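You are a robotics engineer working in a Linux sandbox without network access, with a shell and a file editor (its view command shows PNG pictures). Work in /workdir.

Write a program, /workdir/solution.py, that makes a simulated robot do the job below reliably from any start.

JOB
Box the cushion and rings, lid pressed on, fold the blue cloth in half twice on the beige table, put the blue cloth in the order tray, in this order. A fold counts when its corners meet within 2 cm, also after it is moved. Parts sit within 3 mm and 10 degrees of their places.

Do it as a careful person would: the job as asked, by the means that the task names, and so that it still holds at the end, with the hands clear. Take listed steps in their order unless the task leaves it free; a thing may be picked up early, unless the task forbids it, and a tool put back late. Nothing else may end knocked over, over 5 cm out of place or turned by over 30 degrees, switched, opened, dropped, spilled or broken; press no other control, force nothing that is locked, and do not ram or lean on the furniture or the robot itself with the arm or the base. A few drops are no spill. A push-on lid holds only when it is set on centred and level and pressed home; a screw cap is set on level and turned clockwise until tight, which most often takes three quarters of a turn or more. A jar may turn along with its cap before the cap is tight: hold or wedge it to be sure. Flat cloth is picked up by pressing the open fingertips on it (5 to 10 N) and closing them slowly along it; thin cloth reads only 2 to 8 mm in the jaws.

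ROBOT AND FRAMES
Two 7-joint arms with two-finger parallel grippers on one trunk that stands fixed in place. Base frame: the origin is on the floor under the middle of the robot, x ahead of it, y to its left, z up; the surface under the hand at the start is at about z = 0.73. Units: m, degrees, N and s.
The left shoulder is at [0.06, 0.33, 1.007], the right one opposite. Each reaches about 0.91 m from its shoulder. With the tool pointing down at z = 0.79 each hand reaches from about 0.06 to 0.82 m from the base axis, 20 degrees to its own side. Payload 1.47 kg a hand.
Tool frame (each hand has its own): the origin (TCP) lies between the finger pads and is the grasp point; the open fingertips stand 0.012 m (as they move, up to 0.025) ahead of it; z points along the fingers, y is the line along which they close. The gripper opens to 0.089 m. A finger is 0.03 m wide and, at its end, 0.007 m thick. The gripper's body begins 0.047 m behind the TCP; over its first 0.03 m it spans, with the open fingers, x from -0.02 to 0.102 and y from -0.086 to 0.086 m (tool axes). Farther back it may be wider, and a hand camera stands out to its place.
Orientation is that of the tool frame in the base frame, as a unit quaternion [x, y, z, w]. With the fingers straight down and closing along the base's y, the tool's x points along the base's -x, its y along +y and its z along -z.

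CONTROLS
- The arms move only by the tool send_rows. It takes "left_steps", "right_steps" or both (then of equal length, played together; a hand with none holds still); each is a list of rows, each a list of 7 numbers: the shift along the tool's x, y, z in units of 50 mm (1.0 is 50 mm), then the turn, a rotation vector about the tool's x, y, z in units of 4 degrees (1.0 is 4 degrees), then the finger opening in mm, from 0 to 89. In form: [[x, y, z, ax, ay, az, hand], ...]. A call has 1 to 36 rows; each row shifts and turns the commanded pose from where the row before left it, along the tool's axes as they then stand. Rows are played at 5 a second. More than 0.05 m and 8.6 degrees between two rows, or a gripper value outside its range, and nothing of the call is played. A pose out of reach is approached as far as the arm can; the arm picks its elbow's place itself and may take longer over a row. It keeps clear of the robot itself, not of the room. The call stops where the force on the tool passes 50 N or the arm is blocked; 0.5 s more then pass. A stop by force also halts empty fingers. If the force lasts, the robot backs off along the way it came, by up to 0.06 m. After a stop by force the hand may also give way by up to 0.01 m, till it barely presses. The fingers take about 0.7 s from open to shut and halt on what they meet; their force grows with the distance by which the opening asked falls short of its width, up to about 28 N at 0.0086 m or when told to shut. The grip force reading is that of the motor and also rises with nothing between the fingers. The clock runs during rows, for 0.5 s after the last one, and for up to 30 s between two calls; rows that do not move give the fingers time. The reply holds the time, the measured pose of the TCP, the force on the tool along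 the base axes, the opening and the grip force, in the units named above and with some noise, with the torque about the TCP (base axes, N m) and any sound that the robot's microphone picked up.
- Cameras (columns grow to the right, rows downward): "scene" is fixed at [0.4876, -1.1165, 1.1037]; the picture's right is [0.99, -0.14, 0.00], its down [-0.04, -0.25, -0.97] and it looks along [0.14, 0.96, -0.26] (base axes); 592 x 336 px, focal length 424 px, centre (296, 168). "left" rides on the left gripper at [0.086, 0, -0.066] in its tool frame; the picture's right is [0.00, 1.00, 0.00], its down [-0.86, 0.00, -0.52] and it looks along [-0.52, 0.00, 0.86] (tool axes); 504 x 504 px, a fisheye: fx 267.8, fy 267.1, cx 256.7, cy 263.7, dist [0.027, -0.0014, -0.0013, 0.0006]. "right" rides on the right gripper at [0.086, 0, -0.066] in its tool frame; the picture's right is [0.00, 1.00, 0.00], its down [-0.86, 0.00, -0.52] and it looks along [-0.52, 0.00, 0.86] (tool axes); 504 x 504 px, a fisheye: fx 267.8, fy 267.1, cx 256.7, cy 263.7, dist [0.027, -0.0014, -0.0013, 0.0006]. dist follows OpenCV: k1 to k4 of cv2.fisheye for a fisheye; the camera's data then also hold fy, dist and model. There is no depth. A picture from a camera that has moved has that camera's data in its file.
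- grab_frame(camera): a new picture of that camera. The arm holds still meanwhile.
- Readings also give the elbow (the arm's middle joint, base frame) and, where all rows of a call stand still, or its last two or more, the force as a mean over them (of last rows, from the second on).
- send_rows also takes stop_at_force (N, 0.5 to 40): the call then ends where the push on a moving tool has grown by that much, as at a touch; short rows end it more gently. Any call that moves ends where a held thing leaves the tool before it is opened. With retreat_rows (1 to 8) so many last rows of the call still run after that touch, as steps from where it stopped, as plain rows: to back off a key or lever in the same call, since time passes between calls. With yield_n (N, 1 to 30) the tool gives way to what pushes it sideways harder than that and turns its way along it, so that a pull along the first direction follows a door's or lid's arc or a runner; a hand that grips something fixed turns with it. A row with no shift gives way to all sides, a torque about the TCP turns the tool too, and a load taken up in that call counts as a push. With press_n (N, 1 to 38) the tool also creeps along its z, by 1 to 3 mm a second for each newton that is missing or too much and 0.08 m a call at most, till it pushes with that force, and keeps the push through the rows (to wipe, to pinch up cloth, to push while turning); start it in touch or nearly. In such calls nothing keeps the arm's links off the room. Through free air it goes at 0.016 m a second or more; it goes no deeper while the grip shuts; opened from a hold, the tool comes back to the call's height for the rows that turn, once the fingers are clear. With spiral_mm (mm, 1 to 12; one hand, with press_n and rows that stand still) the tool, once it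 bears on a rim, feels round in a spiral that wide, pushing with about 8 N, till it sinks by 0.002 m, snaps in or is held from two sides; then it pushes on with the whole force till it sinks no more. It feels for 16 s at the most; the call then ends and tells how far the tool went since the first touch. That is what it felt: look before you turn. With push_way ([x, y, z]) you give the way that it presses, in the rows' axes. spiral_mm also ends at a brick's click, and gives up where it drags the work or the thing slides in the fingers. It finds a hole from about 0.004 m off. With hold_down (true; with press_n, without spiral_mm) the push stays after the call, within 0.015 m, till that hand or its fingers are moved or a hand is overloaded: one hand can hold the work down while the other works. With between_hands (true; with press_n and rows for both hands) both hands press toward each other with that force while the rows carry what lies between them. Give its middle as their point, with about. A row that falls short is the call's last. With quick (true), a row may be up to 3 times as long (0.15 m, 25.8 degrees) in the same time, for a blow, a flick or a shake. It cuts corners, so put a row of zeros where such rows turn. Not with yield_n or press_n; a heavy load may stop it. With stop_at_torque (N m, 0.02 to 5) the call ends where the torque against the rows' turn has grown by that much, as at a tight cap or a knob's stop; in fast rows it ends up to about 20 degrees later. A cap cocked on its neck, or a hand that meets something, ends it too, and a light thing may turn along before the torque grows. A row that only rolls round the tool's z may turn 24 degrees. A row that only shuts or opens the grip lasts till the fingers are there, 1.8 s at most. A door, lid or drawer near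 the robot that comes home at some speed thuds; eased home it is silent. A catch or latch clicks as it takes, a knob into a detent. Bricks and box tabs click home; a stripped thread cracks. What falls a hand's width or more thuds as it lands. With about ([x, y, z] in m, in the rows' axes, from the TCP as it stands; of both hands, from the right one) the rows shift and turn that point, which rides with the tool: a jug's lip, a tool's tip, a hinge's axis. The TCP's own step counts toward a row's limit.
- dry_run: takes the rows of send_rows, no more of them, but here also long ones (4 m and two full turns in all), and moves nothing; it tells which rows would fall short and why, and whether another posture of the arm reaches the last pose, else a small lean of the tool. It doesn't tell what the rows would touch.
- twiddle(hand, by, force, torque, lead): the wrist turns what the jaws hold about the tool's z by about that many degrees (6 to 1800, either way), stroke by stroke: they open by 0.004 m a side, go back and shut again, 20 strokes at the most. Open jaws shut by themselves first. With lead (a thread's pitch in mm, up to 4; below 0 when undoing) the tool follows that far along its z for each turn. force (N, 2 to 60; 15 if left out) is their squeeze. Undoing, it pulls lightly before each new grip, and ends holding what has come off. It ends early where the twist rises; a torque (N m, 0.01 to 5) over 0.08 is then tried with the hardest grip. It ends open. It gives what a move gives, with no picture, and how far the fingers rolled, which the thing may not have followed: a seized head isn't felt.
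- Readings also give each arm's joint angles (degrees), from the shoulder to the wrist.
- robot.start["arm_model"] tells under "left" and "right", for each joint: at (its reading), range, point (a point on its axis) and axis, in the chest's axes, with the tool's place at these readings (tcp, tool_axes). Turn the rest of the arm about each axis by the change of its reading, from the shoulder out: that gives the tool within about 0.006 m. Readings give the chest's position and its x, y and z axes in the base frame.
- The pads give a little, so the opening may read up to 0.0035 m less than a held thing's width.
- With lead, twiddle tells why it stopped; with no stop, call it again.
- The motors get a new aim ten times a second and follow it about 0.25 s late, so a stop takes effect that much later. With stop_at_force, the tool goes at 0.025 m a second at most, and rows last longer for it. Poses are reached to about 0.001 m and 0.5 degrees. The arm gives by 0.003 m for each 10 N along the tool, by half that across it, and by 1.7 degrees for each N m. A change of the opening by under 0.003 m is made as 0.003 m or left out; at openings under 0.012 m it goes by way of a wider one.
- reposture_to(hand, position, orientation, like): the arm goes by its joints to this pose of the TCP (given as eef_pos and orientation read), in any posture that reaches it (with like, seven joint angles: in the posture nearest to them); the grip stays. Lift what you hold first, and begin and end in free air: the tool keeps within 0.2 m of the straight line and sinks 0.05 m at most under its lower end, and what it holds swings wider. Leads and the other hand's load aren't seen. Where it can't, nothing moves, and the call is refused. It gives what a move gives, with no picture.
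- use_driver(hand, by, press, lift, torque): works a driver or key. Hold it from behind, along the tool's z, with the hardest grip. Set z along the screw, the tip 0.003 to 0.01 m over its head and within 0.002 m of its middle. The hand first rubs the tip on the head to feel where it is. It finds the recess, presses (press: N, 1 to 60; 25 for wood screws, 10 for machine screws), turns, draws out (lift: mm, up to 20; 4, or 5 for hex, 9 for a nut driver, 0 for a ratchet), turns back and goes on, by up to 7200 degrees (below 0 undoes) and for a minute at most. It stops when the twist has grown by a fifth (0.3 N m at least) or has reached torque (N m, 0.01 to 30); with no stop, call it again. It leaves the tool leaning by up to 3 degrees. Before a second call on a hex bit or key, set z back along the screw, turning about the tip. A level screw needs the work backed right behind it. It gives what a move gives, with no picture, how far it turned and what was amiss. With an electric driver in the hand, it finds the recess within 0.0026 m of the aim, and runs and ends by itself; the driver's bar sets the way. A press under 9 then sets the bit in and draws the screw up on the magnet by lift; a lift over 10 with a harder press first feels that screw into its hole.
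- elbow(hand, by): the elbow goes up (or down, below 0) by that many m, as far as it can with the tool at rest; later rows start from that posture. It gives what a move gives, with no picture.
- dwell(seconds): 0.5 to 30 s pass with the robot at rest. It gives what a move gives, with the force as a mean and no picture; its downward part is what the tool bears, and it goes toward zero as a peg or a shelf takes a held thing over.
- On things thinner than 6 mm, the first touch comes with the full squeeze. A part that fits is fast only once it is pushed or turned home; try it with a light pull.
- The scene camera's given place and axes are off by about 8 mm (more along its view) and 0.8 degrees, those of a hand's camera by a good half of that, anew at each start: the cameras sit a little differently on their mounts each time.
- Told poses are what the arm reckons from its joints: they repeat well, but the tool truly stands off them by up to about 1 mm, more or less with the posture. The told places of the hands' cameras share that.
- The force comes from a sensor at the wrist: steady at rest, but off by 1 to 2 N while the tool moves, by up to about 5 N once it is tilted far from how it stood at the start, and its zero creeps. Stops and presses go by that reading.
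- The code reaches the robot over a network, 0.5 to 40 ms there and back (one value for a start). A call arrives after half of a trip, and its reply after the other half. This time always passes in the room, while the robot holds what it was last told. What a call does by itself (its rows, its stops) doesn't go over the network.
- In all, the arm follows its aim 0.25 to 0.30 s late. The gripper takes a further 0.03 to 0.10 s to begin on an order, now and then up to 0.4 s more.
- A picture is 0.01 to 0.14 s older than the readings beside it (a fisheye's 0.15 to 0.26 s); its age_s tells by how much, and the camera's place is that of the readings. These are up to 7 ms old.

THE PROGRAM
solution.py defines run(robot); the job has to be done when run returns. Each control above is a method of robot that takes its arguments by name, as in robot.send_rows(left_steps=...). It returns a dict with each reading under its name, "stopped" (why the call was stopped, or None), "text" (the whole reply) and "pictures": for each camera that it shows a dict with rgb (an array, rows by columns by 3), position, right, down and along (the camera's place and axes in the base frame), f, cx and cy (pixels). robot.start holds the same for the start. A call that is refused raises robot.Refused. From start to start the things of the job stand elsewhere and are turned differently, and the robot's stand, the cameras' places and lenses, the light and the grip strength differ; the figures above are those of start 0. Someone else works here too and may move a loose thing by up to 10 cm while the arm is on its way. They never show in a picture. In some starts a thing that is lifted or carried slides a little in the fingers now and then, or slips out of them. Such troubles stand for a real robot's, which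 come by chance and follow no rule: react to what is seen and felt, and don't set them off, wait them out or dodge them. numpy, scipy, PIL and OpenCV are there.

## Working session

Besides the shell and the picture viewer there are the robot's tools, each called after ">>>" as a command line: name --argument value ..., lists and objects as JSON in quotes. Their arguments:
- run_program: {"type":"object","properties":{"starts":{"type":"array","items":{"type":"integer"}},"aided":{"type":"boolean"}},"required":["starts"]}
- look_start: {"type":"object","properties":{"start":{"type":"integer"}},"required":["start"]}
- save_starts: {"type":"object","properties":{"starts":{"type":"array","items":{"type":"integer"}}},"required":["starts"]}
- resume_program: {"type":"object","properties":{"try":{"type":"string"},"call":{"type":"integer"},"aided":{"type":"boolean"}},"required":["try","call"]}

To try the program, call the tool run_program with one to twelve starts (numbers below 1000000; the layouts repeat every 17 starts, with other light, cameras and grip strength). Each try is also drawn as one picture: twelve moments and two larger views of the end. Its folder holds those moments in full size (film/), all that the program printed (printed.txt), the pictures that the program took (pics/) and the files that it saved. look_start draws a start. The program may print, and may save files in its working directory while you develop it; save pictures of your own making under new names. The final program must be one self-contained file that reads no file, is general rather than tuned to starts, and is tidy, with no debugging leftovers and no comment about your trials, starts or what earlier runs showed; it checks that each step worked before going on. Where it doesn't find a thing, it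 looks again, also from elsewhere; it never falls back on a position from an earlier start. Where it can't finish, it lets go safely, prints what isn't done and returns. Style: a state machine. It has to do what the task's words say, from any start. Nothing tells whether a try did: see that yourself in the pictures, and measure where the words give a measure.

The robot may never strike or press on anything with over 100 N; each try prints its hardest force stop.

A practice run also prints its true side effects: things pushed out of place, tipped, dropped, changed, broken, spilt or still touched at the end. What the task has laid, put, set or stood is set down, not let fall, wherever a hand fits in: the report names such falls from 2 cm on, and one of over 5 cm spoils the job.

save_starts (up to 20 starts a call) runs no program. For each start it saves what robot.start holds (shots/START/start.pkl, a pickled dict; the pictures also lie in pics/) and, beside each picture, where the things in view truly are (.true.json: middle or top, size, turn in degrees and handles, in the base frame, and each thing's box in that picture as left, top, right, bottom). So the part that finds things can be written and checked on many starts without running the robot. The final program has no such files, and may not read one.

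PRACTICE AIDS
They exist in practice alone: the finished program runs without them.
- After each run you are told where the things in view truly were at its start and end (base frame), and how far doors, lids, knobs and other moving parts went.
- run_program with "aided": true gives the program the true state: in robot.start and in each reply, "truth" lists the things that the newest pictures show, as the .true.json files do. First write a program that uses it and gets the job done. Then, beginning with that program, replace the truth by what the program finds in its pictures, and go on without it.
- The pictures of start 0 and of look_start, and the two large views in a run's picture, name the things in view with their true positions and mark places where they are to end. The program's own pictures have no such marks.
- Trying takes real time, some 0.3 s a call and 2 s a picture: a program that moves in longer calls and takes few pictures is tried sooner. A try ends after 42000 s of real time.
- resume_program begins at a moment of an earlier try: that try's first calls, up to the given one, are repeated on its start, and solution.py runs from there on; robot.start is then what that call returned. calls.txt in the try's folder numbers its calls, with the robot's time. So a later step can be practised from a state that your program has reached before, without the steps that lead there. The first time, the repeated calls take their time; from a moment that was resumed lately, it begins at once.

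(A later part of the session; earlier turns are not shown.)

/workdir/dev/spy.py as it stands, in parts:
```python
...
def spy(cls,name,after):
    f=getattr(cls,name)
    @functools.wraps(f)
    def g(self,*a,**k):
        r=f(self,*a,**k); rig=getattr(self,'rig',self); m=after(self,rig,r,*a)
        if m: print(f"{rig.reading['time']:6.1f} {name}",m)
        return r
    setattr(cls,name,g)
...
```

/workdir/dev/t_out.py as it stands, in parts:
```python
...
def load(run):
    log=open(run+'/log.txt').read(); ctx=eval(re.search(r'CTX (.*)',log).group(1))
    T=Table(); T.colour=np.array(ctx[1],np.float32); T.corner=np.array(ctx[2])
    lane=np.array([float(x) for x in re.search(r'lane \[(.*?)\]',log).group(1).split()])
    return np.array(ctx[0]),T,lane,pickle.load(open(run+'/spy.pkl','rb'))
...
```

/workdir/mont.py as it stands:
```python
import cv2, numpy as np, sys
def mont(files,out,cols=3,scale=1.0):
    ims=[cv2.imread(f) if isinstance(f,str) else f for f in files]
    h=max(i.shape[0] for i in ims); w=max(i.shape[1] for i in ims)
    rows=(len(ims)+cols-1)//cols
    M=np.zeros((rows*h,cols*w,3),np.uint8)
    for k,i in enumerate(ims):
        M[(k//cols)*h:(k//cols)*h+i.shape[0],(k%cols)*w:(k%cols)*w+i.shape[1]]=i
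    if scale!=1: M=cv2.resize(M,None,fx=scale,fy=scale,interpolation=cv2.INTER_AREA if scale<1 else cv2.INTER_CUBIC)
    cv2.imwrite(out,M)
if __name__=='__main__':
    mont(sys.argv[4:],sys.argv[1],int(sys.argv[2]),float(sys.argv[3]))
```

>>> run_program --starts '[2,3,4,5,6,8,9,10,11,12]' --aided true

```text
start 2: the program ran to its end; ended at 591 s after 299 calls; force stops 0; side effects: none; picture: runs/029_start2/film.png
truly, at the start (base frame, m): ring box middle [0.422, -0.08, 0.747], turned 107.0 degrees; ring cushion middle [0.402, -0.2, 0.751], turned -42.0 degrees; copper ring middle [0.492, -0.164, 0.75], turned -36.0 degrees; copper ring middle [0.514, -0.086, 0.75], turned -63.0 degrees; copper ring middle [0.607, 0.03, 0.741], turned 71.0 degrees; ring box lid middle [0.624, -0.122, 0.751], turned 79.0 degrees; blue cloth middle [0.522, 0.2, 0.747], its own corners [[0.576, 0.117, 0.733], [0.513, 0.198, 0.731], [0.444, 0.309, 0.731], [0.566, 0.224, 0.731]], 24% lying open; beige table top [0.696, 0.202, 0.73], turned 90.0 degrees; order tray top [0.48, 0.528, 0.734], turned -116.0 degrees; grey work board middle [0.498, -0.155, 0.737], turned -86.0 degrees
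truly, at the end (base frame, m): ring box middle [0.706, -0.217, 0.738], turned -2.0 degrees; ring box lid middle [0.706, -0.217, 0.762], turned -2.0 degrees; blue cloth middle [0.425, 0.134, 0.735], its own corners [[0.361, 0.323, 0.731], [0.481, 0.109, 0.741], [0.428, -0.038, 0.739], [0.594, 0.161, 0.749]], 60% lying open; beige table top [0.696, 0.202, 0.73], turned 90.0 degrees; order tray top [0.48, 0.528, 0.734], turned -116.0 degrees; grey work board middle [0.5, -0.157, 0.737], turned -86.0 degrees; order tray middle [0.48, 0.528, 0.744], turned -116.0 degrees

start 3: the program ran to its end; ended at 675 s after 353 calls; force stops 0; side effects: none; picture: runs/029_start3/film.png
truly, at the start (base frame, m): ring box middle [0.292, -0.216, 0.747], turned 126.0 degrees; ring cushion middle [0.439, -0.122, 0.751], turned -162.0 degrees; copper ring middle [0.392, -0.191, 0.75], turned 118.0 degrees; copper ring middle [0.266, -0.353, 0.741], turned -18.0 degrees; copper ring middle [0.324, -0.357, 0.741], turned 132.0 degrees; ring box lid middle [0.292, -0.05, 0.754], turned -125.0 degrees; blue cloth middle [0.431, 0.129, 0.746], its own corners [[0.494, 0.043, 0.731], [0.43, 0.132, 0.731], [0.338, 0.237, 0.731], [0.498, 0.132, 0.731]], 28% lying open; beige table top [0.596, 0.152, 0.73], turned 90.0 degrees; order tray top [0.382, 0.446, 0.734], turned -100.0 degrees; grey work board middle [0.377, -0.156, 0.737], turned -75.0 degrees
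truly, at the end (base frame, m): ring box middle [0.619, -0.266, 0.738], turned 180.0 degrees; ring box lid middle [0.619, -0.266, 0.762], turned 180.0 degrees; blue cloth middle [0.319, 0.091, 0.736], its own corners [[0.328, -0.103, 0.747], [0.428, 0.043, 0.746], [0.254, 0.292, 0.731], [0.465, 0.134, 0.731]], 50% lying open; beige table top [0.596, 0.152, 0.73], turned 90.0 degrees; order tray top [0.382, 0.446, 0.734], turned -100.0 degrees; order tray middle [0.382, 0.446, 0.744], turned -100.0 degrees; grey work board middle [0.372, -0.164, 0.737], turned -74.0 degrees

start 4: the program ran to its end; ended at 1592 s after 1030 calls; force stops 0; side effects: care cloth on the floor; picture: runs/029_start4/film.png
truly, at the start (base frame, m): ring box middle [0.303, -0.178, 0.744], turned -107.0 degrees; ring cushion middle [0.372, -0.375, 0.742], turned -14.0 degrees; copper ring middle [0.448, -0.226, 0.75], turned 115.0 degrees; copper ring middle [0.416, -0.264, 0.75], turned -111.0 degrees; copper ring middle [0.483, -0.142, 0.75], turned 137.0 degrees; ring box lid middle [0.623, -0.088, 0.745], turned -115.0 degrees; blue cloth middle [0.454, 0.107, 0.745], its own corners [[0.505, 0.022, 0.731], [0.441, 0.1, 0.731], [0.36, 0.228, 0.731], [0.521, 0.087, 0.731]], 26% lying open; beige table top [0.646, 0.152, 0.73], turned 90.0 degrees; order tray top [0.432, 0.491, 0.734], turned -107.0 degrees; grey work board middle [0.416, -0.198, 0.737], turned -90.0 degrees; order tray middle [0.432, 0.491, 0.744], turned -107.0 degrees
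truly, at the end (base frame, m): ring box middle [0.628, -0.264, 0.738], turned 178.0 degrees; ring box lid middle [0.629, -0.264, 0.763], turned 178.0 degrees; beige table top [0.646, 0.152, 0.73], turned 90.0 degrees; order tray top [0.432, 0.491, 0.734], turned -107.0 degrees; grey work board middle [0.416, -0.198, 0.737], turned -90.0 degrees; order tray middle [0.432, 0.491, 0.744], turned -107.0 degrees

start 5: the program ran to its end; ended at 612 s after 301 calls; force stops 0; side effects: none; picture: runs/029_start5/film.png
truly, at the start (base frame, m): ring box middle [0.472, -0.085, 0.747], turned -116.0 degrees; ring cushion middle [0.619, -0.093, 0.749], turned -25.0 degrees; copper ring middle [0.498, -0.162, 0.75], turned 151.0 degrees; copper ring middle [0.407, -0.055, 0.75], turned 154.0 degrees; copper ring middle [0.343, -0.206, 0.741], turned -109.0 degrees; ring box lid middle [0.588, -0.327, 0.751], turned -54.0 degrees; blue cloth middle [0.486, 0.169, 0.746], its own corners [[0.537, 0.081, 0.731], [0.478, 0.174, 0.731], [0.423, 0.294, 0.731], [0.552, 0.193, 0.731]], 25% lying open; beige table top [0.696, 0.152, 0.73], turned 90.0 degrees; order tray top [0.535, 0.469, 0.734], turned -86.0 degrees; order tray middle [0.535, 0.469, 0.744], turned -86.0 degrees; grey work board middle [0.492, -0.183, 0.737], turned -97.0 degrees
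truly, at the end (base frame, m): ring box middle [0.707, -0.223, 0.738], turned -179.0 degrees; ring box lid middle [0.707, -0.223, 0.762], turned 1.0 degrees; blue cloth middle [0.546, 0.171, 0.737], its own corners [[0.351, 0.288, 0.735], [0.535, 0.131, 0.732], [0.741, 0.132, 0.731], [0.579, 0.178, 0.731]], 39% lying open; beige table top [0.696, 0.152, 0.73], turned 90.0 degrees; order tray top [0.535, 0.469, 0.734], turned -86.0 degrees; grey work board middle [0.492, -0.183, 0.737], turned -97.0 degrees; order tray middle [0.535, 0.469, 0.744], turned -86.0 degrees

start 6: the program ran to its end; ended at 760 s after 400 calls; force stops 0; side effects: none; picture: runs/029_start6/film.png
truly, at the start (base frame, m): ring box middle [0.279, -0.35, 0.746], turned -136.0 degrees; ring cushion middle [0.51, -0.155, 0.747], turned 5.0 degrees; copper ring middle [0.422, -0.285, 0.75], turned 96.0 degrees; copper ring middle [0.625, -0.27, 0.741], turned 15.0 degrees; copper ring middle [0.642, -0.191, 0.741], turned 125.0 degrees; ring box lid middle [0.486, -0.357, 0.752], turned 169.0 degrees; blue cloth middle [0.421, 0.054, 0.745], its own corners [[0.494, -0.011, 0.731], [0.436, 0.083, 0.731], [0.286, 0.116, 0.739], [0.498, 0.039, 0.731]], 27% lying open; beige table top [0.646, 0.102, 0.73], turned 90.0 degrees; order tray top [0.442, 0.418, 0.734], turned -122.0 degrees; grey work board middle [0.379, -0.242, 0.737], turned -85.0 degrees
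truly, at the end (base frame, m): ring box middle [0.649, -0.328, 0.738], turned 178.0 degrees; ring box lid middle [0.649, -0.328, 0.762], turned 178.0 degrees; blue cloth middle [0.45, 0.043, 0.741], its own corners [[0.347, 0.058, 0.731], [0.495, -0.075, 0.739], [0.502, -0.008, 0.749], [0.502, 0.014, 0.739]], 27% lying open; beige table top [0.646, 0.102, 0.73], turned 90.0 degrees; order tray top [0.442, 0.418, 0.734], turned -122.0 degrees; order tray middle [0.442, 0.418, 0.744], turned -122.0 degrees; grey work board middle [0.379, -0.242, 0.737], turned -85.0 degrees

start 8: the program ran to its end; ended at 590 s after 324 calls; force stops 0; side effects: none; picture: runs/029_start8/film.png
truly, at the start (base frame, m): ring box middle [0.622, -0.084, 0.744], turned 16.0 degrees; ring cushion middle [0.443, -0.346, 0.742], turned 151.0 degrees; copper ring middle [0.515, -0.189, 0.75], turned 81.0 degrees; copper ring middle [0.401, -0.079, 0.75], turned -85.0 degrees; copper ring middle [0.511, -0.086, 0.75], turned 179.0 degrees; ring box lid middle [0.64, -0.166, 0.751], turned 18.0 degrees; blue cloth middle [0.474, 0.145, 0.747], its own corners [[0.54, 0.068, 0.732], [0.479, 0.16, 0.731], [0.395, 0.243, 0.731], [0.532, 0.136, 0.731]], 26% lying open; beige table top [0.696, 0.152, 0.73], turned 90.0 degrees; order tray top [0.529, 0.445, 0.734], turned -113.0 degrees; grey work board middle [0.503, -0.155, 0.737], turned -86.0 degrees; order tray middle [0.529, 0.445, 0.744], turned -113.0 degrees
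truly, at the end (base frame, m): ring box middle [0.608, -0.302, 0.738], turned 3.0 degrees; ring box lid middle [0.608, -0.302, 0.762], turned 3.0 degrees; blue cloth middle [0.391, 0.07, 0.738], its own corners [[0.396, -0.069, 0.757], [0.436, -0.026, 0.743], [0.537, 0.137, 0.739], [0.434, 0.23, 0.731]], 42% lying open; beige table top [0.696, 0.152, 0.73], turned 90.0 degrees; order tray top [0.529, 0.444, 0.734], turned -113.0 degrees; order tray middle [0.529, 0.444, 0.744], turned -113.0 degrees; grey work board middle [0.503, -0.155, 0.737], turned -86.0 degrees

start 9: the program ran to its end; ended at 586 s after 318 calls; force stops 1, the hardest at 84 N; side effects: none; picture: runs/029_start9/film.png
truly, at the start (base frame, m): ring box middle [0.37, -0.125, 0.743], turned -34.0 degrees; ring cushion middle [0.507, -0.208, 0.749], turned 31.0 degrees; copper ring middle [0.39, -0.277, 0.75], turned -79.0 degrees; copper ring middle [0.272, -0.443, 0.741], turned 156.0 degrees; copper ring middle [0.25, -0.158, 0.741], turned 149.0 degrees; ring box lid middle [0.414, -0.421, 0.752], turned 138.0 degrees; blue cloth middle [0.407, 0.118, 0.747], its own corners [[0.449, 0.022, 0.731], [0.418, 0.127, 0.731], [0.361, 0.23, 0.731], [0.488, 0.106, 0.731]], 26% lying open; beige table top [0.596, 0.052, 0.73], turned 90.0 degrees; order tray top [0.37, 0.396, 0.734], turned -93.0 degrees; order tray middle [0.37, 0.396, 0.744], turned -93.0 degrees; grey work board middle [0.383, -0.283, 0.737], turned -96.0 degrees
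truly, at the end (base frame, m): ring box middle [0.579, -0.363, 0.738], turned -1.0 degrees; ring box lid middle [0.579, -0.363, 0.762], turned 179.0 degrees; blue cloth middle [0.329, 0.147, 0.744], its own corners [[0.392, 0.064, 0.749], [0.418, 0.083, 0.738], [0.401, 0.069, 0.731], [0.3, 0.196, 0.731]], 21% lying open; beige table top [0.596, 0.052, 0.73], turned 90.0 degrees; order tray top [0.37, 0.396, 0.734], turned -93.0 degrees; grey work board middle [0.383, -0.283, 0.737], turned -96.0 degrees; order tray middle [0.37, 0.396, 0.744], turned -93.0 degrees

start 10: the program ran to its end; ended at 591 s after 306 calls; force stops 0; side effects: none; picture: runs/029_start10/film.png
truly, at the start (base frame, m): ring box middle [0.318, -0.051, 0.744], turned 85.0 degrees; ring cushion middle [0.414, -0.12, 0.751], turned 57.0 degrees; copper ring middle [0.338, -0.242, 0.75], turned -15.0 degrees; copper ring middle [0.256, -0.358, 0.741], turned 74.0 degrees; copper ring middle [0.516, -0.136, 0.741], turned 127.0 degrees; ring box lid middle [0.455, -0.275, 0.754], turned 4.0 degrees; blue cloth middle [0.398, 0.106, 0.747], its own corners [[0.469, 0.035, 0.731], [0.389, 0.109, 0.731], [0.284, 0.161, 0.731], [0.457, 0.086, 0.732]], 24% lying open; beige table top [0.596, 0.152, 0.73], turned 90.0 degrees; order tray top [0.383, 0.49, 0.734], turned -94.0 degrees; grey work board middle [0.361, -0.2, 0.737], turned -93.0 degrees; order tray middle [0.383, 0.49, 0.744], turned -94.0 degrees
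truly, at the end (base frame, m): ring box middle [0.612, -0.231, 0.738], turned 0.0 degrees; ring box lid middle [0.612, -0.231, 0.762], turned 0.0 degrees; blue cloth middle [0.372, 0.204, 0.742], its own corners [[0.258, 0.288, 0.744], [0.403, 0.183, 0.731], [0.273, 0.258, 0.731], [0.343, 0.249, 0.731]], 26% lying open; beige table top [0.596, 0.152, 0.73], turned 90.0 degrees; order tray top [0.383, 0.49, 0.734], turned -94.0 degrees; grey work board middle [0.361, -0.2, 0.737], turned -93.0 degrees; order tray middle [0.383, 0.49, 0.744], turned -94.0 degrees

start 11: the program ran to its end; ended at 656 s after 345 calls; force stops 0; side effects: none; picture: runs/029_start11/film.png
truly, at the start (base frame, m): ring box middle [0.493, 0.01, 0.738], turned 90.0 degrees; ring cushion middle [0.314, -0.353, 0.748], turned -90.0 degrees; copper ring middle [0.429, -0.248, 0.75], turned -112.0 degrees; copper ring middle [0.591, -0.12, 0.741], turned 145.0 degrees; copper ring middle [0.471, -0.173, 0.75], turned 156.0 degrees; ring box lid middle [0.306, -0.172, 0.752], turned 80.0 degrees; blue cloth middle [0.404, 0.126, 0.746], its own corners [[0.448, 0.034, 0.731], [0.415, 0.13, 0.731], [0.313, 0.252, 0.731], [0.457, 0.09, 0.731]], 27% lying open; beige table top [0.646, 0.102, 0.73], turned 90.0 degrees; order tray top [0.433, 0.381, 0.734], turned -98.0 degrees; order tray middle [0.433, 0.381, 0.744], turned -98.0 degrees; grey work board middle [0.419, -0.211, 0.737], turned -87.0 degrees
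truly, at the end (base frame, m): ring box middle [0.628, -0.256, 0.738], turned 0.0 degrees; ring box lid middle [0.628, -0.256, 0.762], turned 0.0 degrees; blue cloth middle [0.377, 0.036, 0.737], its own corners [[0.448, 0.111, 0.736], [0.476, 0.2, 0.74], [0.489, -0.11, 0.745], [0.337, -0.116, 0.754]], 56% lying open; beige table top [0.646, 0.102, 0.73], turned 90.0 degrees; order tray top [0.433, 0.381, 0.734], turned -98.0 degrees; order tray middle [0.433, 0.381, 0.744], turned -98.0 degrees; grey work board middle [0.414, -0.205, 0.737], turned -86.0 degrees

start 12: the program ran to its end; ended at 635 s after 363 calls; force stops 2, the hardest at 57 N; side effects: pressed on wallx+ with the arm or base; picture: runs/029_start12/film.png
truly, at the start (base frame, m): ring box middle [0.282, -0.201, 0.744], turned 179.0 degrees; ring cushion middle [0.475, -0.249, 0.75], turned -68.0 degrees; copper ring middle [0.342, -0.323, 0.75], turned -178.0 degrees; copper ring middle [0.523, -0.325, 0.741], turned 141.0 degrees; copper ring middle [0.348, -0.51, 0.741], turned -36.0 degrees; ring box lid middle [0.534, -0.466, 0.745], turned 21.0 degrees; blue cloth middle [0.409, 0.02, 0.748], its own corners [[0.445, -0.073, 0.731], [0.412, 0.028, 0.731], [0.361, 0.14, 0.731], [0.505, 0.013, 0.731]], 27% lying open; beige table top [0.596, 0.002, 0.73], turned 90.0 degrees; order tray top [0.418, 0.262, 0.734], turned -116.0 degrees; grey work board middle [0.362, -0.336, 0.737], turned -93.0 degrees; order tray middle [0.418, 0.262, 0.744], turned -116.0 degrees
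truly, at the end (base frame, m): ring box middle [0.647, -0.33, 0.738], turned 179.0 degrees; ring box lid middle [0.647, -0.33, 0.762], turned -1.0 degrees; blue cloth middle [0.337, -0.019, 0.742], its own corners [[0.445, -0.116, 0.738], [0.407, 0.01, 0.731], [0.255, 0.055, 0.76], [0.46, -0.044, 0.739]], 26% lying open; beige table top [0.596, 0.002, 0.73], turned 90.0 degrees; order tray top [0.418, 0.262, 0.734], turned -116.0 degrees; order tray middle [0.418, 0.262, 0.744], turned -116.0 degrees; grey work board middle [0.362, -0.336, 0.737], turned -93.0 degrees
```

```bash
cd /workdir; for s in 2 3 5 8 9 10 12; do echo "== $s: $(grep -c trouble runs/029_start$s/log.txt) troubles"; grep -E "trouble|send \{[^h}]|send \{\}|END" runs/029_start$s/log.txt | grep -v "'heard'" | cut -c1-150 | head -7; grep pinch runs/029_start$s/log.txt | cut -c13- | tr '\n' ';'; echo; done; rm -f v/a.png; python3 - <<'EOF'
import glob,cv2,numpy as np
from mont import mont
F=[]
for s in (2,3,5,6,8,9,10,11):
    l=[cv2.imread(f) for f in sorted(glob.glob(f'runs/029_start{s}/top*.png'))][:9]
    cv2.putText(l[0],str(s),(5,60),0,1.2,(0,255,0),3); F+=l+[np.zeros((10,10,3),np.uint8)]*(9-len(l))
mont(F,'v/a.png',9,0.4)
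EOF
```

```text
== 2: 2 troubles
  trouble: the cloth is not between the fingers
  trouble: the cloth is not between the fingers
END 2737
 l 2.4mm 28N; r 0.0mm 22N; l 3.2mm 9N; r 0.0mm 23N; l 2.7mm 28N; r 2.4mm 17N; r 2.4mm 27N; r 2.0mm 28N; l 2.7mm 28N; r 2.7mm 25N; l 2.7mm 27N; r 2.4mm 22N;
== 3: 0 troubles
END 3140
 l 2.4mm 25N; r 2.4mm 25N; r 2.4mm 25N; r 2.4mm 25N l 2.4mm 25N; r 2.4mm 22N l 2.4mm 16N; l 1.9mm 18N; l 2.4mm 24N; r 2.4mm 24N; r 1.9mm 22N; r 2.4mm 25N l 2.4mm 19N; l 9.2mm 24N; l 3.5mm 19N; r 2.4mm 19N;
== 5: 4 troubles
  trouble: the cloth is not between the fingers
  trouble: the cloth is not between the fingers
  trouble: the cloth is not between the fingers
  trouble: the cloth is not between the fingers
END 2605
 l 2.5mm 28N; r 3.2mm 22N; r 2.2mm 26N; l 2.5mm 27N; r 0.0mm 22N; l 2.5mm 28N; r 0.0mm 22N; l 3.2mm 28N; r 0.0mm 22N; l 2.9mm 28N; r 0.0mm 23N;
== 8: 2 troubles
  trouble: the cloth is not between the fingers
  trouble: the cloth does not lie folded in the tray
END 2562
 l 2.3mm 28N; r 1.7mm 28N; r 2.3mm 18N; l 2.3mm 28N; r 2.1mm 27N; r 1.3mm 28N; r 2.3mm 28N l 2.3mm 28N; r 2.3mm 21N l 2.3mm 28N; l 2.7mm 28N; l 2.3mm 24N; l 7.1mm 24N; r 3.2mm 28N;
== 9: 5 troubles
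  trouble: the box is no longer in its place
 326.0 send {'the left forearm leant on something, up to 27 N': '', 'stopped in row 15 (left hand)': 'the arm was blocked (forearm on something outsid
  trouble: stopped in row 15 (left hand): the arm was blocked (forearm on something outside); the commanded pose is now the measured one
 327.8 send {'the left forearm leant on something, up to 64 N': '', 'hardest press of base, trunk or arm so far': '63 N', 'stopped in row 4 (left hand
 328.6 send {'the left forearm leant on something, up to 31 N': '', 'hardest press of base, trunk or arm so far': '63 N', 'stopped in row 1 (left hand
 335.2 send {'the left forearm leant on something, up to 8 N': '', 'hardest press of base, trunk or arm so far': '63 N'} 
 335.9 send {'hardest press of base, trunk or arm so far': '63 N'} 
 l 2.9mm 24N; r 2.6mm 26N; r 2.6mm 28N; r 2.6mm 27N; l 2.6mm 28N; r 2.6mm 19N; r 0.0mm 22N; l 3.5mm 18N; r 2.6mm 28N; r 0.0mm 20N; l 6.7mm 13N; r 0.0mm 23N;
== 10: 3 troubles
  trouble: the cloth is not between the fingers
  trouble: the cloth does not lie folded in the tray
  trouble: the cloth is not between the fingers
END 2717
 l 2.3mm 28N; r 0.0mm 22N; l 3.3mm 28N; r 2.3mm 28N; r 2.3mm 28N; r 2.6mm 22N l 2.3mm 28N; r 1.7mm 28N l 2.3mm 24N; l 2.3mm 28N; l 2.6mm 21N; l 3.3mm 28N; r 0.0mm 23N;
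== 12: 31 troubles
 315.5 send {'the left forearm leant on something, up to 65 N': '', 'hardest press of base, trunk or arm so far': '55 N', 'stopped in row 4 (left hand
 317.1 send {'the left forearm leant on something, up to 42 N': '', 'hardest press of base, trunk or arm so far': '55 N', 'stopped in row 2 (left hand
  trouble: a hand cannot reach its place
 318.7 send {'the left forearm leant on something, up to 37 N': '', 'hardest press of base, trunk or arm so far': '55 N', 'stopped in row 2 (left hand
 320.4 send {'the left forearm leant on something, up to 49 N': '', 'hardest press of base, trunk or arm so far': '55 N', 'stopped in row 2 (left hand
  trouble: a hand cannot reach its place
 322.3 send {'the left forearm leant on something, up to 53 N': '', 'hardest press of base, trunk or arm so far': '55 N', 'stopped in row 2 (left hand
 l 3.6mm 21N; r 2.4mm 15N; r 3.6mm 21N; l 40.4mm 0N; l 4.4mm 21N; r 4.0mm 16N; r 2.8mm 18N; l 4.0mm 20N; l 3.6mm 21N; r 0.0mm 17N;
```

View /workdir/v/a.png

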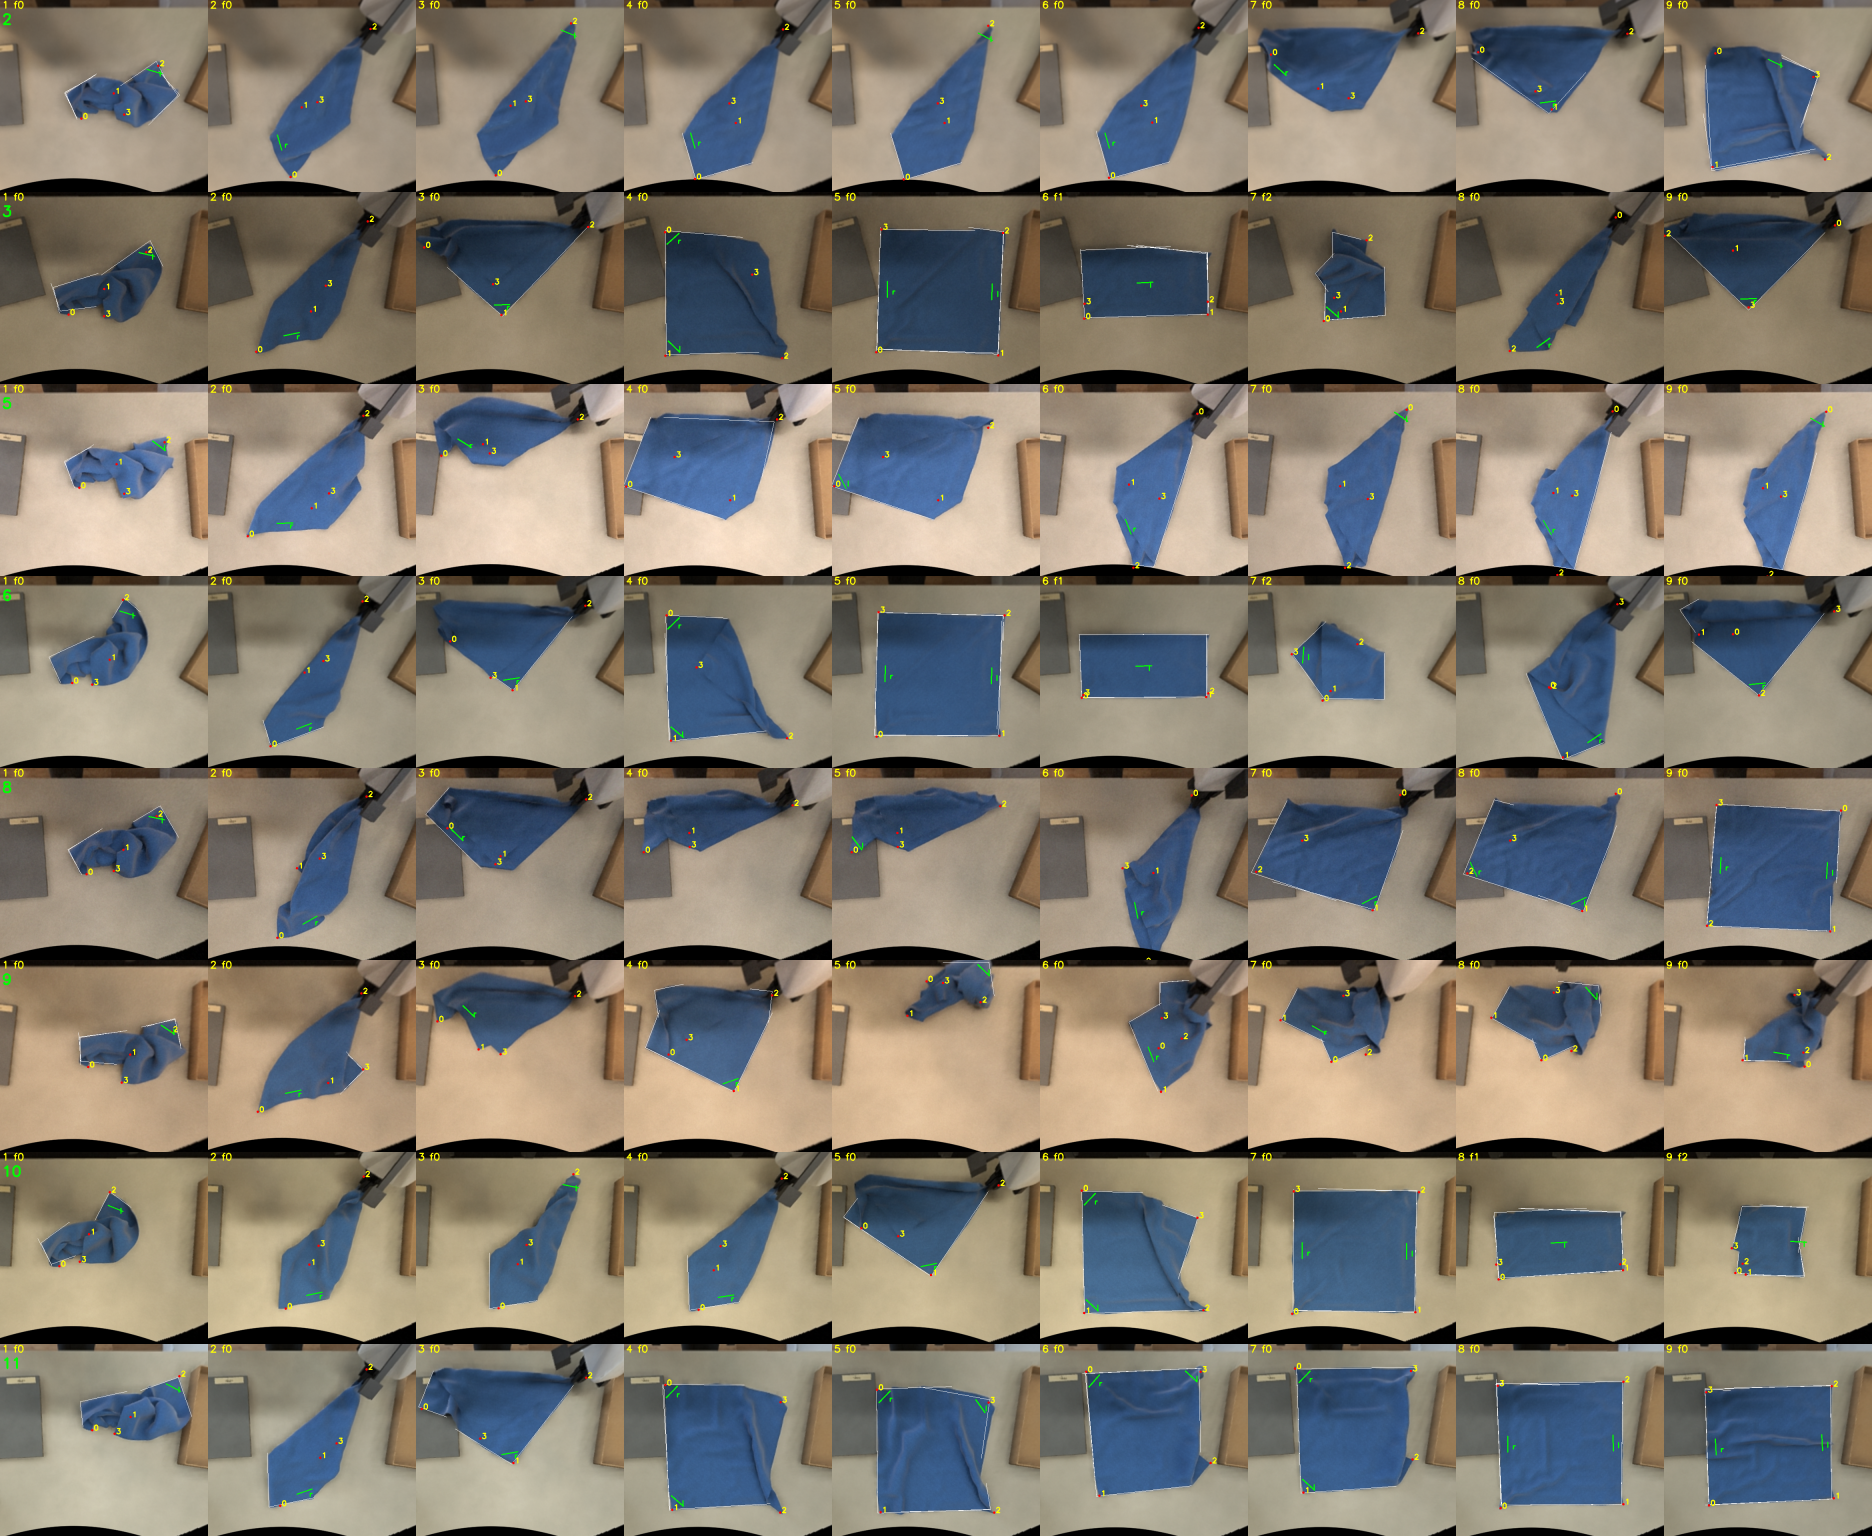

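```bash
cd /workdir && for s in 3 4 6 8 10 11; do echo "== $s $(grep FOLD_OP runs/029_start$s/log.txt)"; awk '/observe/{o=$0} /^first fold/{print o; f=1} /^(draw out|turn out)/{f=0} f&&/observe|pinch|stretch|inspect|trouble|^(second|deliver)/{print}' runs/029_start$s/log.txt | cut -c1-150 | head -14; done; sed -n '/top4/,/335.9/p' runs/029_start9/log.txt | cut -c1-330; sed -n '/^lane/,/317.1/p' runs/029_start12/log.txt | grep -v CTX | cut -c1-300
```

```text
== 3 FOLD_OPENING 40
 314.3 observe top5 cover 1.04 true [307 305 306 304] diag [435 430] quad [297 304 312 308] flaw 7
 342.1 pinch r 2.4mm 22N l 2.4mm 16N
 346.6 stretch 0.263 -> 0.268
 359.5 observe top6 cover 0.59 true [ 38 309  33 308] diag [312 309] quad [175 310 161 317] flaw 9
second fold
 380.8 pinch l 1.9mm 18N
 395.5 observe top7 cover 0.31
 517.1 observe top10 cover 1.03 true [300 288 306 295] diag [432 408] quad [308 292 300 315] flaw 10
 540.8 pinch r 2.4mm 25N l 2.4mm 19N
 545.3 stretch 0.260 -> 0.265
 558.6 observe top11 cover 0.57 true [307  64 291  47] diag [333 272] quad [161 316 157 328] flaw 14
second fold
 572.4 pinch l 9.2mm 24N
 586.3 observe top12 cover 0.35
== 4 FOLD_OPENING 40
 344.0 observe top5 cover 1.04 true [301 305 309 310] diag [437 429] quad [300 317 303 299] flaw 8
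 367.2 pinch r 2.3mm 22N l 2.3mm 28N
 371.7 stretch 0.265 -> 0.270
 384.7 observe top6 cover 0.56 true [310   7 304  17] diag [308 307] quad [159 311 157 319] flaw 9
second fold
 399.2 pinch l 4.2mm 28N
 413.1 observe top7 cover 0.30 true [27  2 30 42] diag [30 29] quad [168 161 161 164] flaw 13
deliver
 426.0 pinch l 3.4mm 28N
inspect
 443.7 inspect top8 cover 0.30 true [ 8  4 28 38] diag [32 12] quad [175 166 156 161] flaw 17 in tray -0.025
  trouble: the cloth does not lie folded in the tray
 449.6 observe top9 cover 0.30 true [ 8  4 28 38] diag [32 12] quad [175 167 157 161] flaw 17
== 6 FOLD_OPENING 30
 361.5 observe top5 cover 1.05 true [311 307 301 315] diag [441 432] quad [305 309 302 310] flaw 7
 390.2 pinch r 2.4mm 23N l 2.4mm 28N
 394.7 stretch 0.266 -> 0.271
 408.3 observe top6 cover 0.56 true [ 11 311  10 312] diag [316 307] quad [157 312 158 318] flaw 5
second fold
 420.9 pinch l 2.0mm 28N
 434.6 observe top7 cover 0.34
 594.5 observe top11 cover 1.04 true [307 306 299 310] diag [440 424] quad [304 313 299 303] flaw 8
 618.8 pinch r 2.4mm 28N l 1.5mm 28N
  trouble: the cloth is not between the fingers
 630.3 observe top12 cover 0.97 true [292 311 277 304] diag [425 413] quad [278 307 287 312] flaw 8
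 658.7 observe top13 cover 0.99 true [295 299 302 304] diag [427 421] quad [294 313 282 300] flaw 15
 685.9 pinch r 2.4mm 22N l 2.4mm 18N
 690.4 stretch 0.262 -> 0.267
== 8 FOLD_OPENING 30
 425.4 observe top9 cover 1.05 true [311 303 308 303] diag [442 425] quad [306 305 301 315] flaw 7
 444.1 pinch r 2.3mm 21N l 2.3mm 28N
 448.6 stretch 0.266 -> 0.271
 461.8 observe top10 cover 0.57 true [306   9 308   9] diag [313 301] quad [159 318 160 317] flaw 5
second fold
 475.3 pinch l 2.7mm 28N
 489.9 observe top11 cover 0.29 true [ 9 18 27  8] diag [10 25] quad [161 164 159 156] flaw 6
deliver
 508.8 pinch l 2.3mm 24N
inspect
 522.5 inspect top12 cover 0.40 in tray 0.042
  trouble: the cloth does not lie folded in the tray
 528.4 observe top13 cover 0.40
== 10 FOLD_OPENING 30
 396.5 observe top7 cover 1.03 true [306 308 300 313] diag [439 429] quad [297 304 305 306] flaw 10
 424.7 pinch r 1.7mm 28N l 2.3mm 24N
 429.2 stretch 0.261 -> 0.266
 442.4 observe top8 cover 0.56 true [ 39 312  17 310] diag [307 317] quad [170 310 150 319] flaw 13
second fold
 455.4 pinch l 2.3mm 28N
 469.7 observe top9 cover 0.31 true [63 27 29 47] diag [31 75] quad [169 162 174 164] flaw 11
deliver
 489.6 pinch l 2.6mm 21N
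inspect
 503.0 inspect top10 cover 0.32 true [65 15 27 38] diag [31 64] quad [183 162 168 160] flaw 12 in tray -0.016
  trouble: the cloth does not lie folded in the tray
 508.8 observe top11 cover 0.32 true [65 15 27 38] diag [31 64] quad [183 162 168 160] flaw 11
== 11 FOLD_OPENING 30
 475.5 observe top8 cover 1.05 true [306 307 306 314] diag [441 432] quad [301 299 308 315] flaw 10
 486.9 pinch r 0.8mm 24N l 2.3mm 24N
  trouble: the cloth is not between the fingers
 498.3 observe top9 cover 0.99 true [283 313 280 314] diag [428 415] quad [287 306 286 314] flaw 5
 498.3 observe top9 cover 0.99 true [283 313 280 314] diag [428 415] quad [287 306 286 314] flaw 5
 525.3 pinch r 1.9mm 22N l 2.3mm 24N
 529.9 stretch 0.266 -> 0.271
 542.6 observe top10 cover 0.56 true [ 16 310  14 310] diag [320 300] quad [158 318 156 319] flaw 8
second fold
 556.5 pinch l 1.9mm 24N
 571.4 observe top11 cover 0.29
 311.6 observe top4 cover 0.64
 322.6 pinch r 2.6mm 27N
 326.0 send {'the left forearm leant on something, up to 27 N': '', 'stopped in row 15 (left hand)': 'the arm was blocked (forearm on something outside); the commanded pose is now the measured one'} stopped in row 15 (left hand): the arm was blocked (forearm on something outside); the commanded pose is now the measured one
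  trouble: stopped in row 15 (left hand): the arm was blocked (forearm on something outside); the commanded pose is now the measured one
 327.8 send {'the left forearm leant on something, up to 64 N': '', 'hardest press of base, trunk or arm so far': '63 N', 'stopped in row 4 (left hand)': 'the arm was blocked (forearm on something outside); the commanded pose is now the measured one'} stopped in row 4 (left hand): the arm was blocked (forearm on something outsid
 328.6 send {'the left forearm leant on something, up to 31 N': '', 'hardest press of base, trunk or arm so far': '63 N', 'stopped in row 1 (left hand)': 'the arm was blocked (forearm on something outside); the commanded pose is now the measured one'} stopped in row 1 (left hand): the arm was blocked (forearm on something outsid
 335.2 send {'the left forearm leant on something, up to 8 N': '', 'hardest press of base, trunk or arm so far': '63 N'} 
 335.9 send {'hardest press of base, trunk or arm so far': '63 N'} 
lane
 193.1 find_lane lane [ 0.199 -0.079] tray [0.421 0.262] [0.121 0.119] 64.4 true [0.418, 0.262, 0.734] 64.0
size up
 197.2 observe top1 cover 0.34
draw out
 222.8 shut w 0.0036 F 21.3
 224.1 pinch l 3.6mm 21N
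open
 237.3 observe top2 cover 0.37
 253.6 shut w 0.0024 F 14.7
 255.0 pinch r 2.4mm 15N
 262.4 stretch 0.294 -> 0.309
open
 272.8 observe top3 cover 0.51
 290.6 shut w 0.0036 F 20.3
 291.9 pinch r 3.6mm 21N
 298.1 stretch 0.271 -> 0.276
open
 308.8 observe top4 cover 0.40
size up
 315.5 send {'the left forearm leant on something, up to 65 N': '', 'hardest press of base, trunk or arm so far': '55 N', 'stopped in row 4 (left hand)': 'the arm was blocked (forearm on something outside); the commanded pose is now the measured one'} stopped in row 4 (left hand): the arm was blocke
 317.1 send {'the left forearm leant on something, up to 42 N': '', 'hardest press of base, trunk or arm so far': '55 N', 'stopped in row 2 (left hand)': 'the arm was blocked (forearm on something outside); the commanded pose is now the measured one'} stopped in row 2 (left hand): the arm was blocke
```

```bash
cd /workdir && python3 - <<'EOF'
import pickle
for s in (9,12,3,10):
    P=pickle.load(open(f'runs/029_start{s}/spy.pkl','rb'))
    for t,cam,pic,truth,rd in P[:7]: print(s,t,rd['left_eef_pos'],rd['left_joint angles'],rd['left_elbow'])
EOF
grep -E "trouble|send" runs/029_start4/log.txt | cut -c1-200 | head -20
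```

```text
9 198.9 [0.4299, 0.3395, 1.0345] [36.5, -25.5, -31.4, 126.5, -13.4, 76.0, 10.9] [0.0078, 0.403, 1.2909]
9 201.3 [0.2804, 0.3994, 1.0009] [22.2, -59.0, -26.7, 150.0, -22.7, 86.4, 9.2] [-0.1411, 0.4382, 1.1981]
9 235.0 [0.2729, 0.1809, 0.7669] [55.7, -13.9, -25.7, 171.4, -15.8, 21.5, 13.3] [0.0652, 0.3629, 1.303]
9 272.2 [0.2735, 0.1904, 0.7684] [58.0, -15.7, -31.2, 171.7, -21.6, 23.2, -27.4] [0.0639, 0.375, 1.3011]
9 311.6 [0.2722, 0.1636, 0.7695] [63.5, -12.7, -30.0, 168.9, -16.5, 23.2, -25.3] [0.075, 0.3599, 1.3031]
9 342.7 [0.2799, 0.3999, 1.0001] [14.1, -56.2, -21.9, 150.7, -18.2, 83.9, 3.5] [-0.1448, 0.402, 1.2109]
9 378.2 [0.2726, 0.1803, 0.7672] [48.1, -13.2, -16.0, 171.4, -10.2, 21.4, 9.8] [0.059, 0.353, 1.3039]
12 193.1 [0.4293, 0.3401, 1.0348] [-18.1, -22.0, 13.9, 126.9, 5.3, 74.6, -6.4] [0.0041, 0.2987, 1.2982]
12 197.2 [0.2805, 0.4002, 0.9997] [-20.6, -51.1, 1.9, 151.4, 1.8, 79.9, -19.6] [-0.1221, 0.2599, 1.232]
12 237.3 [0.2702, 0.0424, 0.7683] [-26.1, 17.4, 74.5, 150.6, -35.9, 29.4, 47.7] [0.1731, 0.329, 1.2821]
12 272.8 [0.2695, 0.0441, 0.7697] [-34.7, 36.6, 81.9, 148.1, -58.9, 43.3, 20.6] [0.2378, 0.3899, 1.238]
12 308.8 [0.2692, 0.03, 0.7688] [-30.7, 40.9, 80.6, 145.3, -62.1, 47.2, 24.1] [0.2569, 0.3869, 1.223]
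12 377.8 [0.2797, 0.3964, 0.9972] [-159.8, 56.8, 154.5, 150.0, -20.6, 85.8, 7.1] [-0.1379, 0.4269, 1.2072]
12 399.1 [0.2796, 0.4001, 1.0009] [-12.6, -51.4, -3.3, 151.3, -3.1, 80.1, -14.3] [-0.1321, 0.2899, 1.2311]
3 180.8 [0.4299, 0.3405, 1.0348] [13.8, -21.8, -13.1, 126.8, -4.9, 74.5, 3.1] [0.003, 0.356, 1.2981]
3 183.7 [0.2804, 0.4003, 1.0003] [4.8, -53.3, -15.9, 150.8, -12.8, 82.0, -3.2] [-0.143, 0.362, 1.2229]
3 211.5 [0.2776, 0.2497, 0.7674] [21.9, -19.4, -2.5, 176.9, -1.9, 22.1, -10.7] [0.0171, 0.3499, 1.3011]
3 239.7 [0.277, 0.2661, 0.7699] [21.9, -21.6, -8.0, 177.6, -8.0, 24.1, -53.4] [0.008, 0.359, 1.299]
3 271.9 [0.2796, 0.3986, 1.0004] [13.0, -55.6, -21.0, 150.6, -17.2, 83.7, 3.0] [-0.144, 0.396, 1.2132]
3 314.3 [0.2802, 0.399, 1.0006] [12.5, -55.6, -20.7, 150.7, -17.1, 83.4, 2.5] [-0.1449, 0.3941, 1.2131]
3 359.5 [0.2809, 0.3998, 0.9994] [11.8, -55.5, -20.5, 150.9, -16.9, 83.0, 2.1] [-0.1449, 0.3918, 1.2142]
10 186.3 [0.4298, 0.3396, 1.0348] [-4.5, -21.1, 2.5, 126.7, 1.0, 74.5, -2.5] [0.004, 0.323, 1.2991]
10 189.1 [0.2807, 0.4004, 0.9994] [-9.6, -51.8, -5.6, 151.7, -4.8, 79.7, -12.3] [-0.1361, 0.302, 1.229]
10 223.4 [0.2741, 0.2677, 0.7674] [9.1, -21.9, 11.1, 178.5, 10.1, 23.1, -22.0] [-0.003, 0.3301, 1.2981]
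10 245.2 [0.2805, 0.4001, 1.0002] [-13.8, -51.4, -2.9, 151.5, -2.1, 79.8, -15.1] [-0.131, 0.2861, 1.231]
10 282.2 [0.2724, 0.2659, 0.7685] [6.3, -22.8, 16.3, 178.5, 15.3, 24.1, -24.4] [-0.008, 0.3228, 1.2969]
10 319.7 [0.2737, 0.2763, 0.7697] [10.5, -23.3, 5.9, 178.9, 4.9, 24.3, -63.8] [-0.008, 0.3372, 1.2971]
10 351.2 [0.2801, 0.3995, 0.9995] [1.0, -53.1, -13.2, 151.4, -10.6, 81.0, -5.5] [-0.1439, 0.3458, 1.2241]
 181.2 send {'heard': 'snap'} 
  trouble: the cloth does not lie folded in the tray
  trouble: the cloth is not between the fingers
  trouble: the cloth was not found
  trouble: the cloth was not found
  trouble: the cloth was not found
  trouble: the cloth was not found
  trouble: the cloth was not found
  trouble: the cloth was not found
  trouble: the cloth was not found
  trouble: the cloth was not found
  trouble: the cloth was not found
  trouble: the cloth was not found
  trouble: the cloth was not found
  trouble: the cloth was not found
  trouble: the cloth was not found
  trouble: the cloth was not found
  trouble: the cloth was not found
  trouble: the cloth was not found
  trouble: the cloth was not found
```

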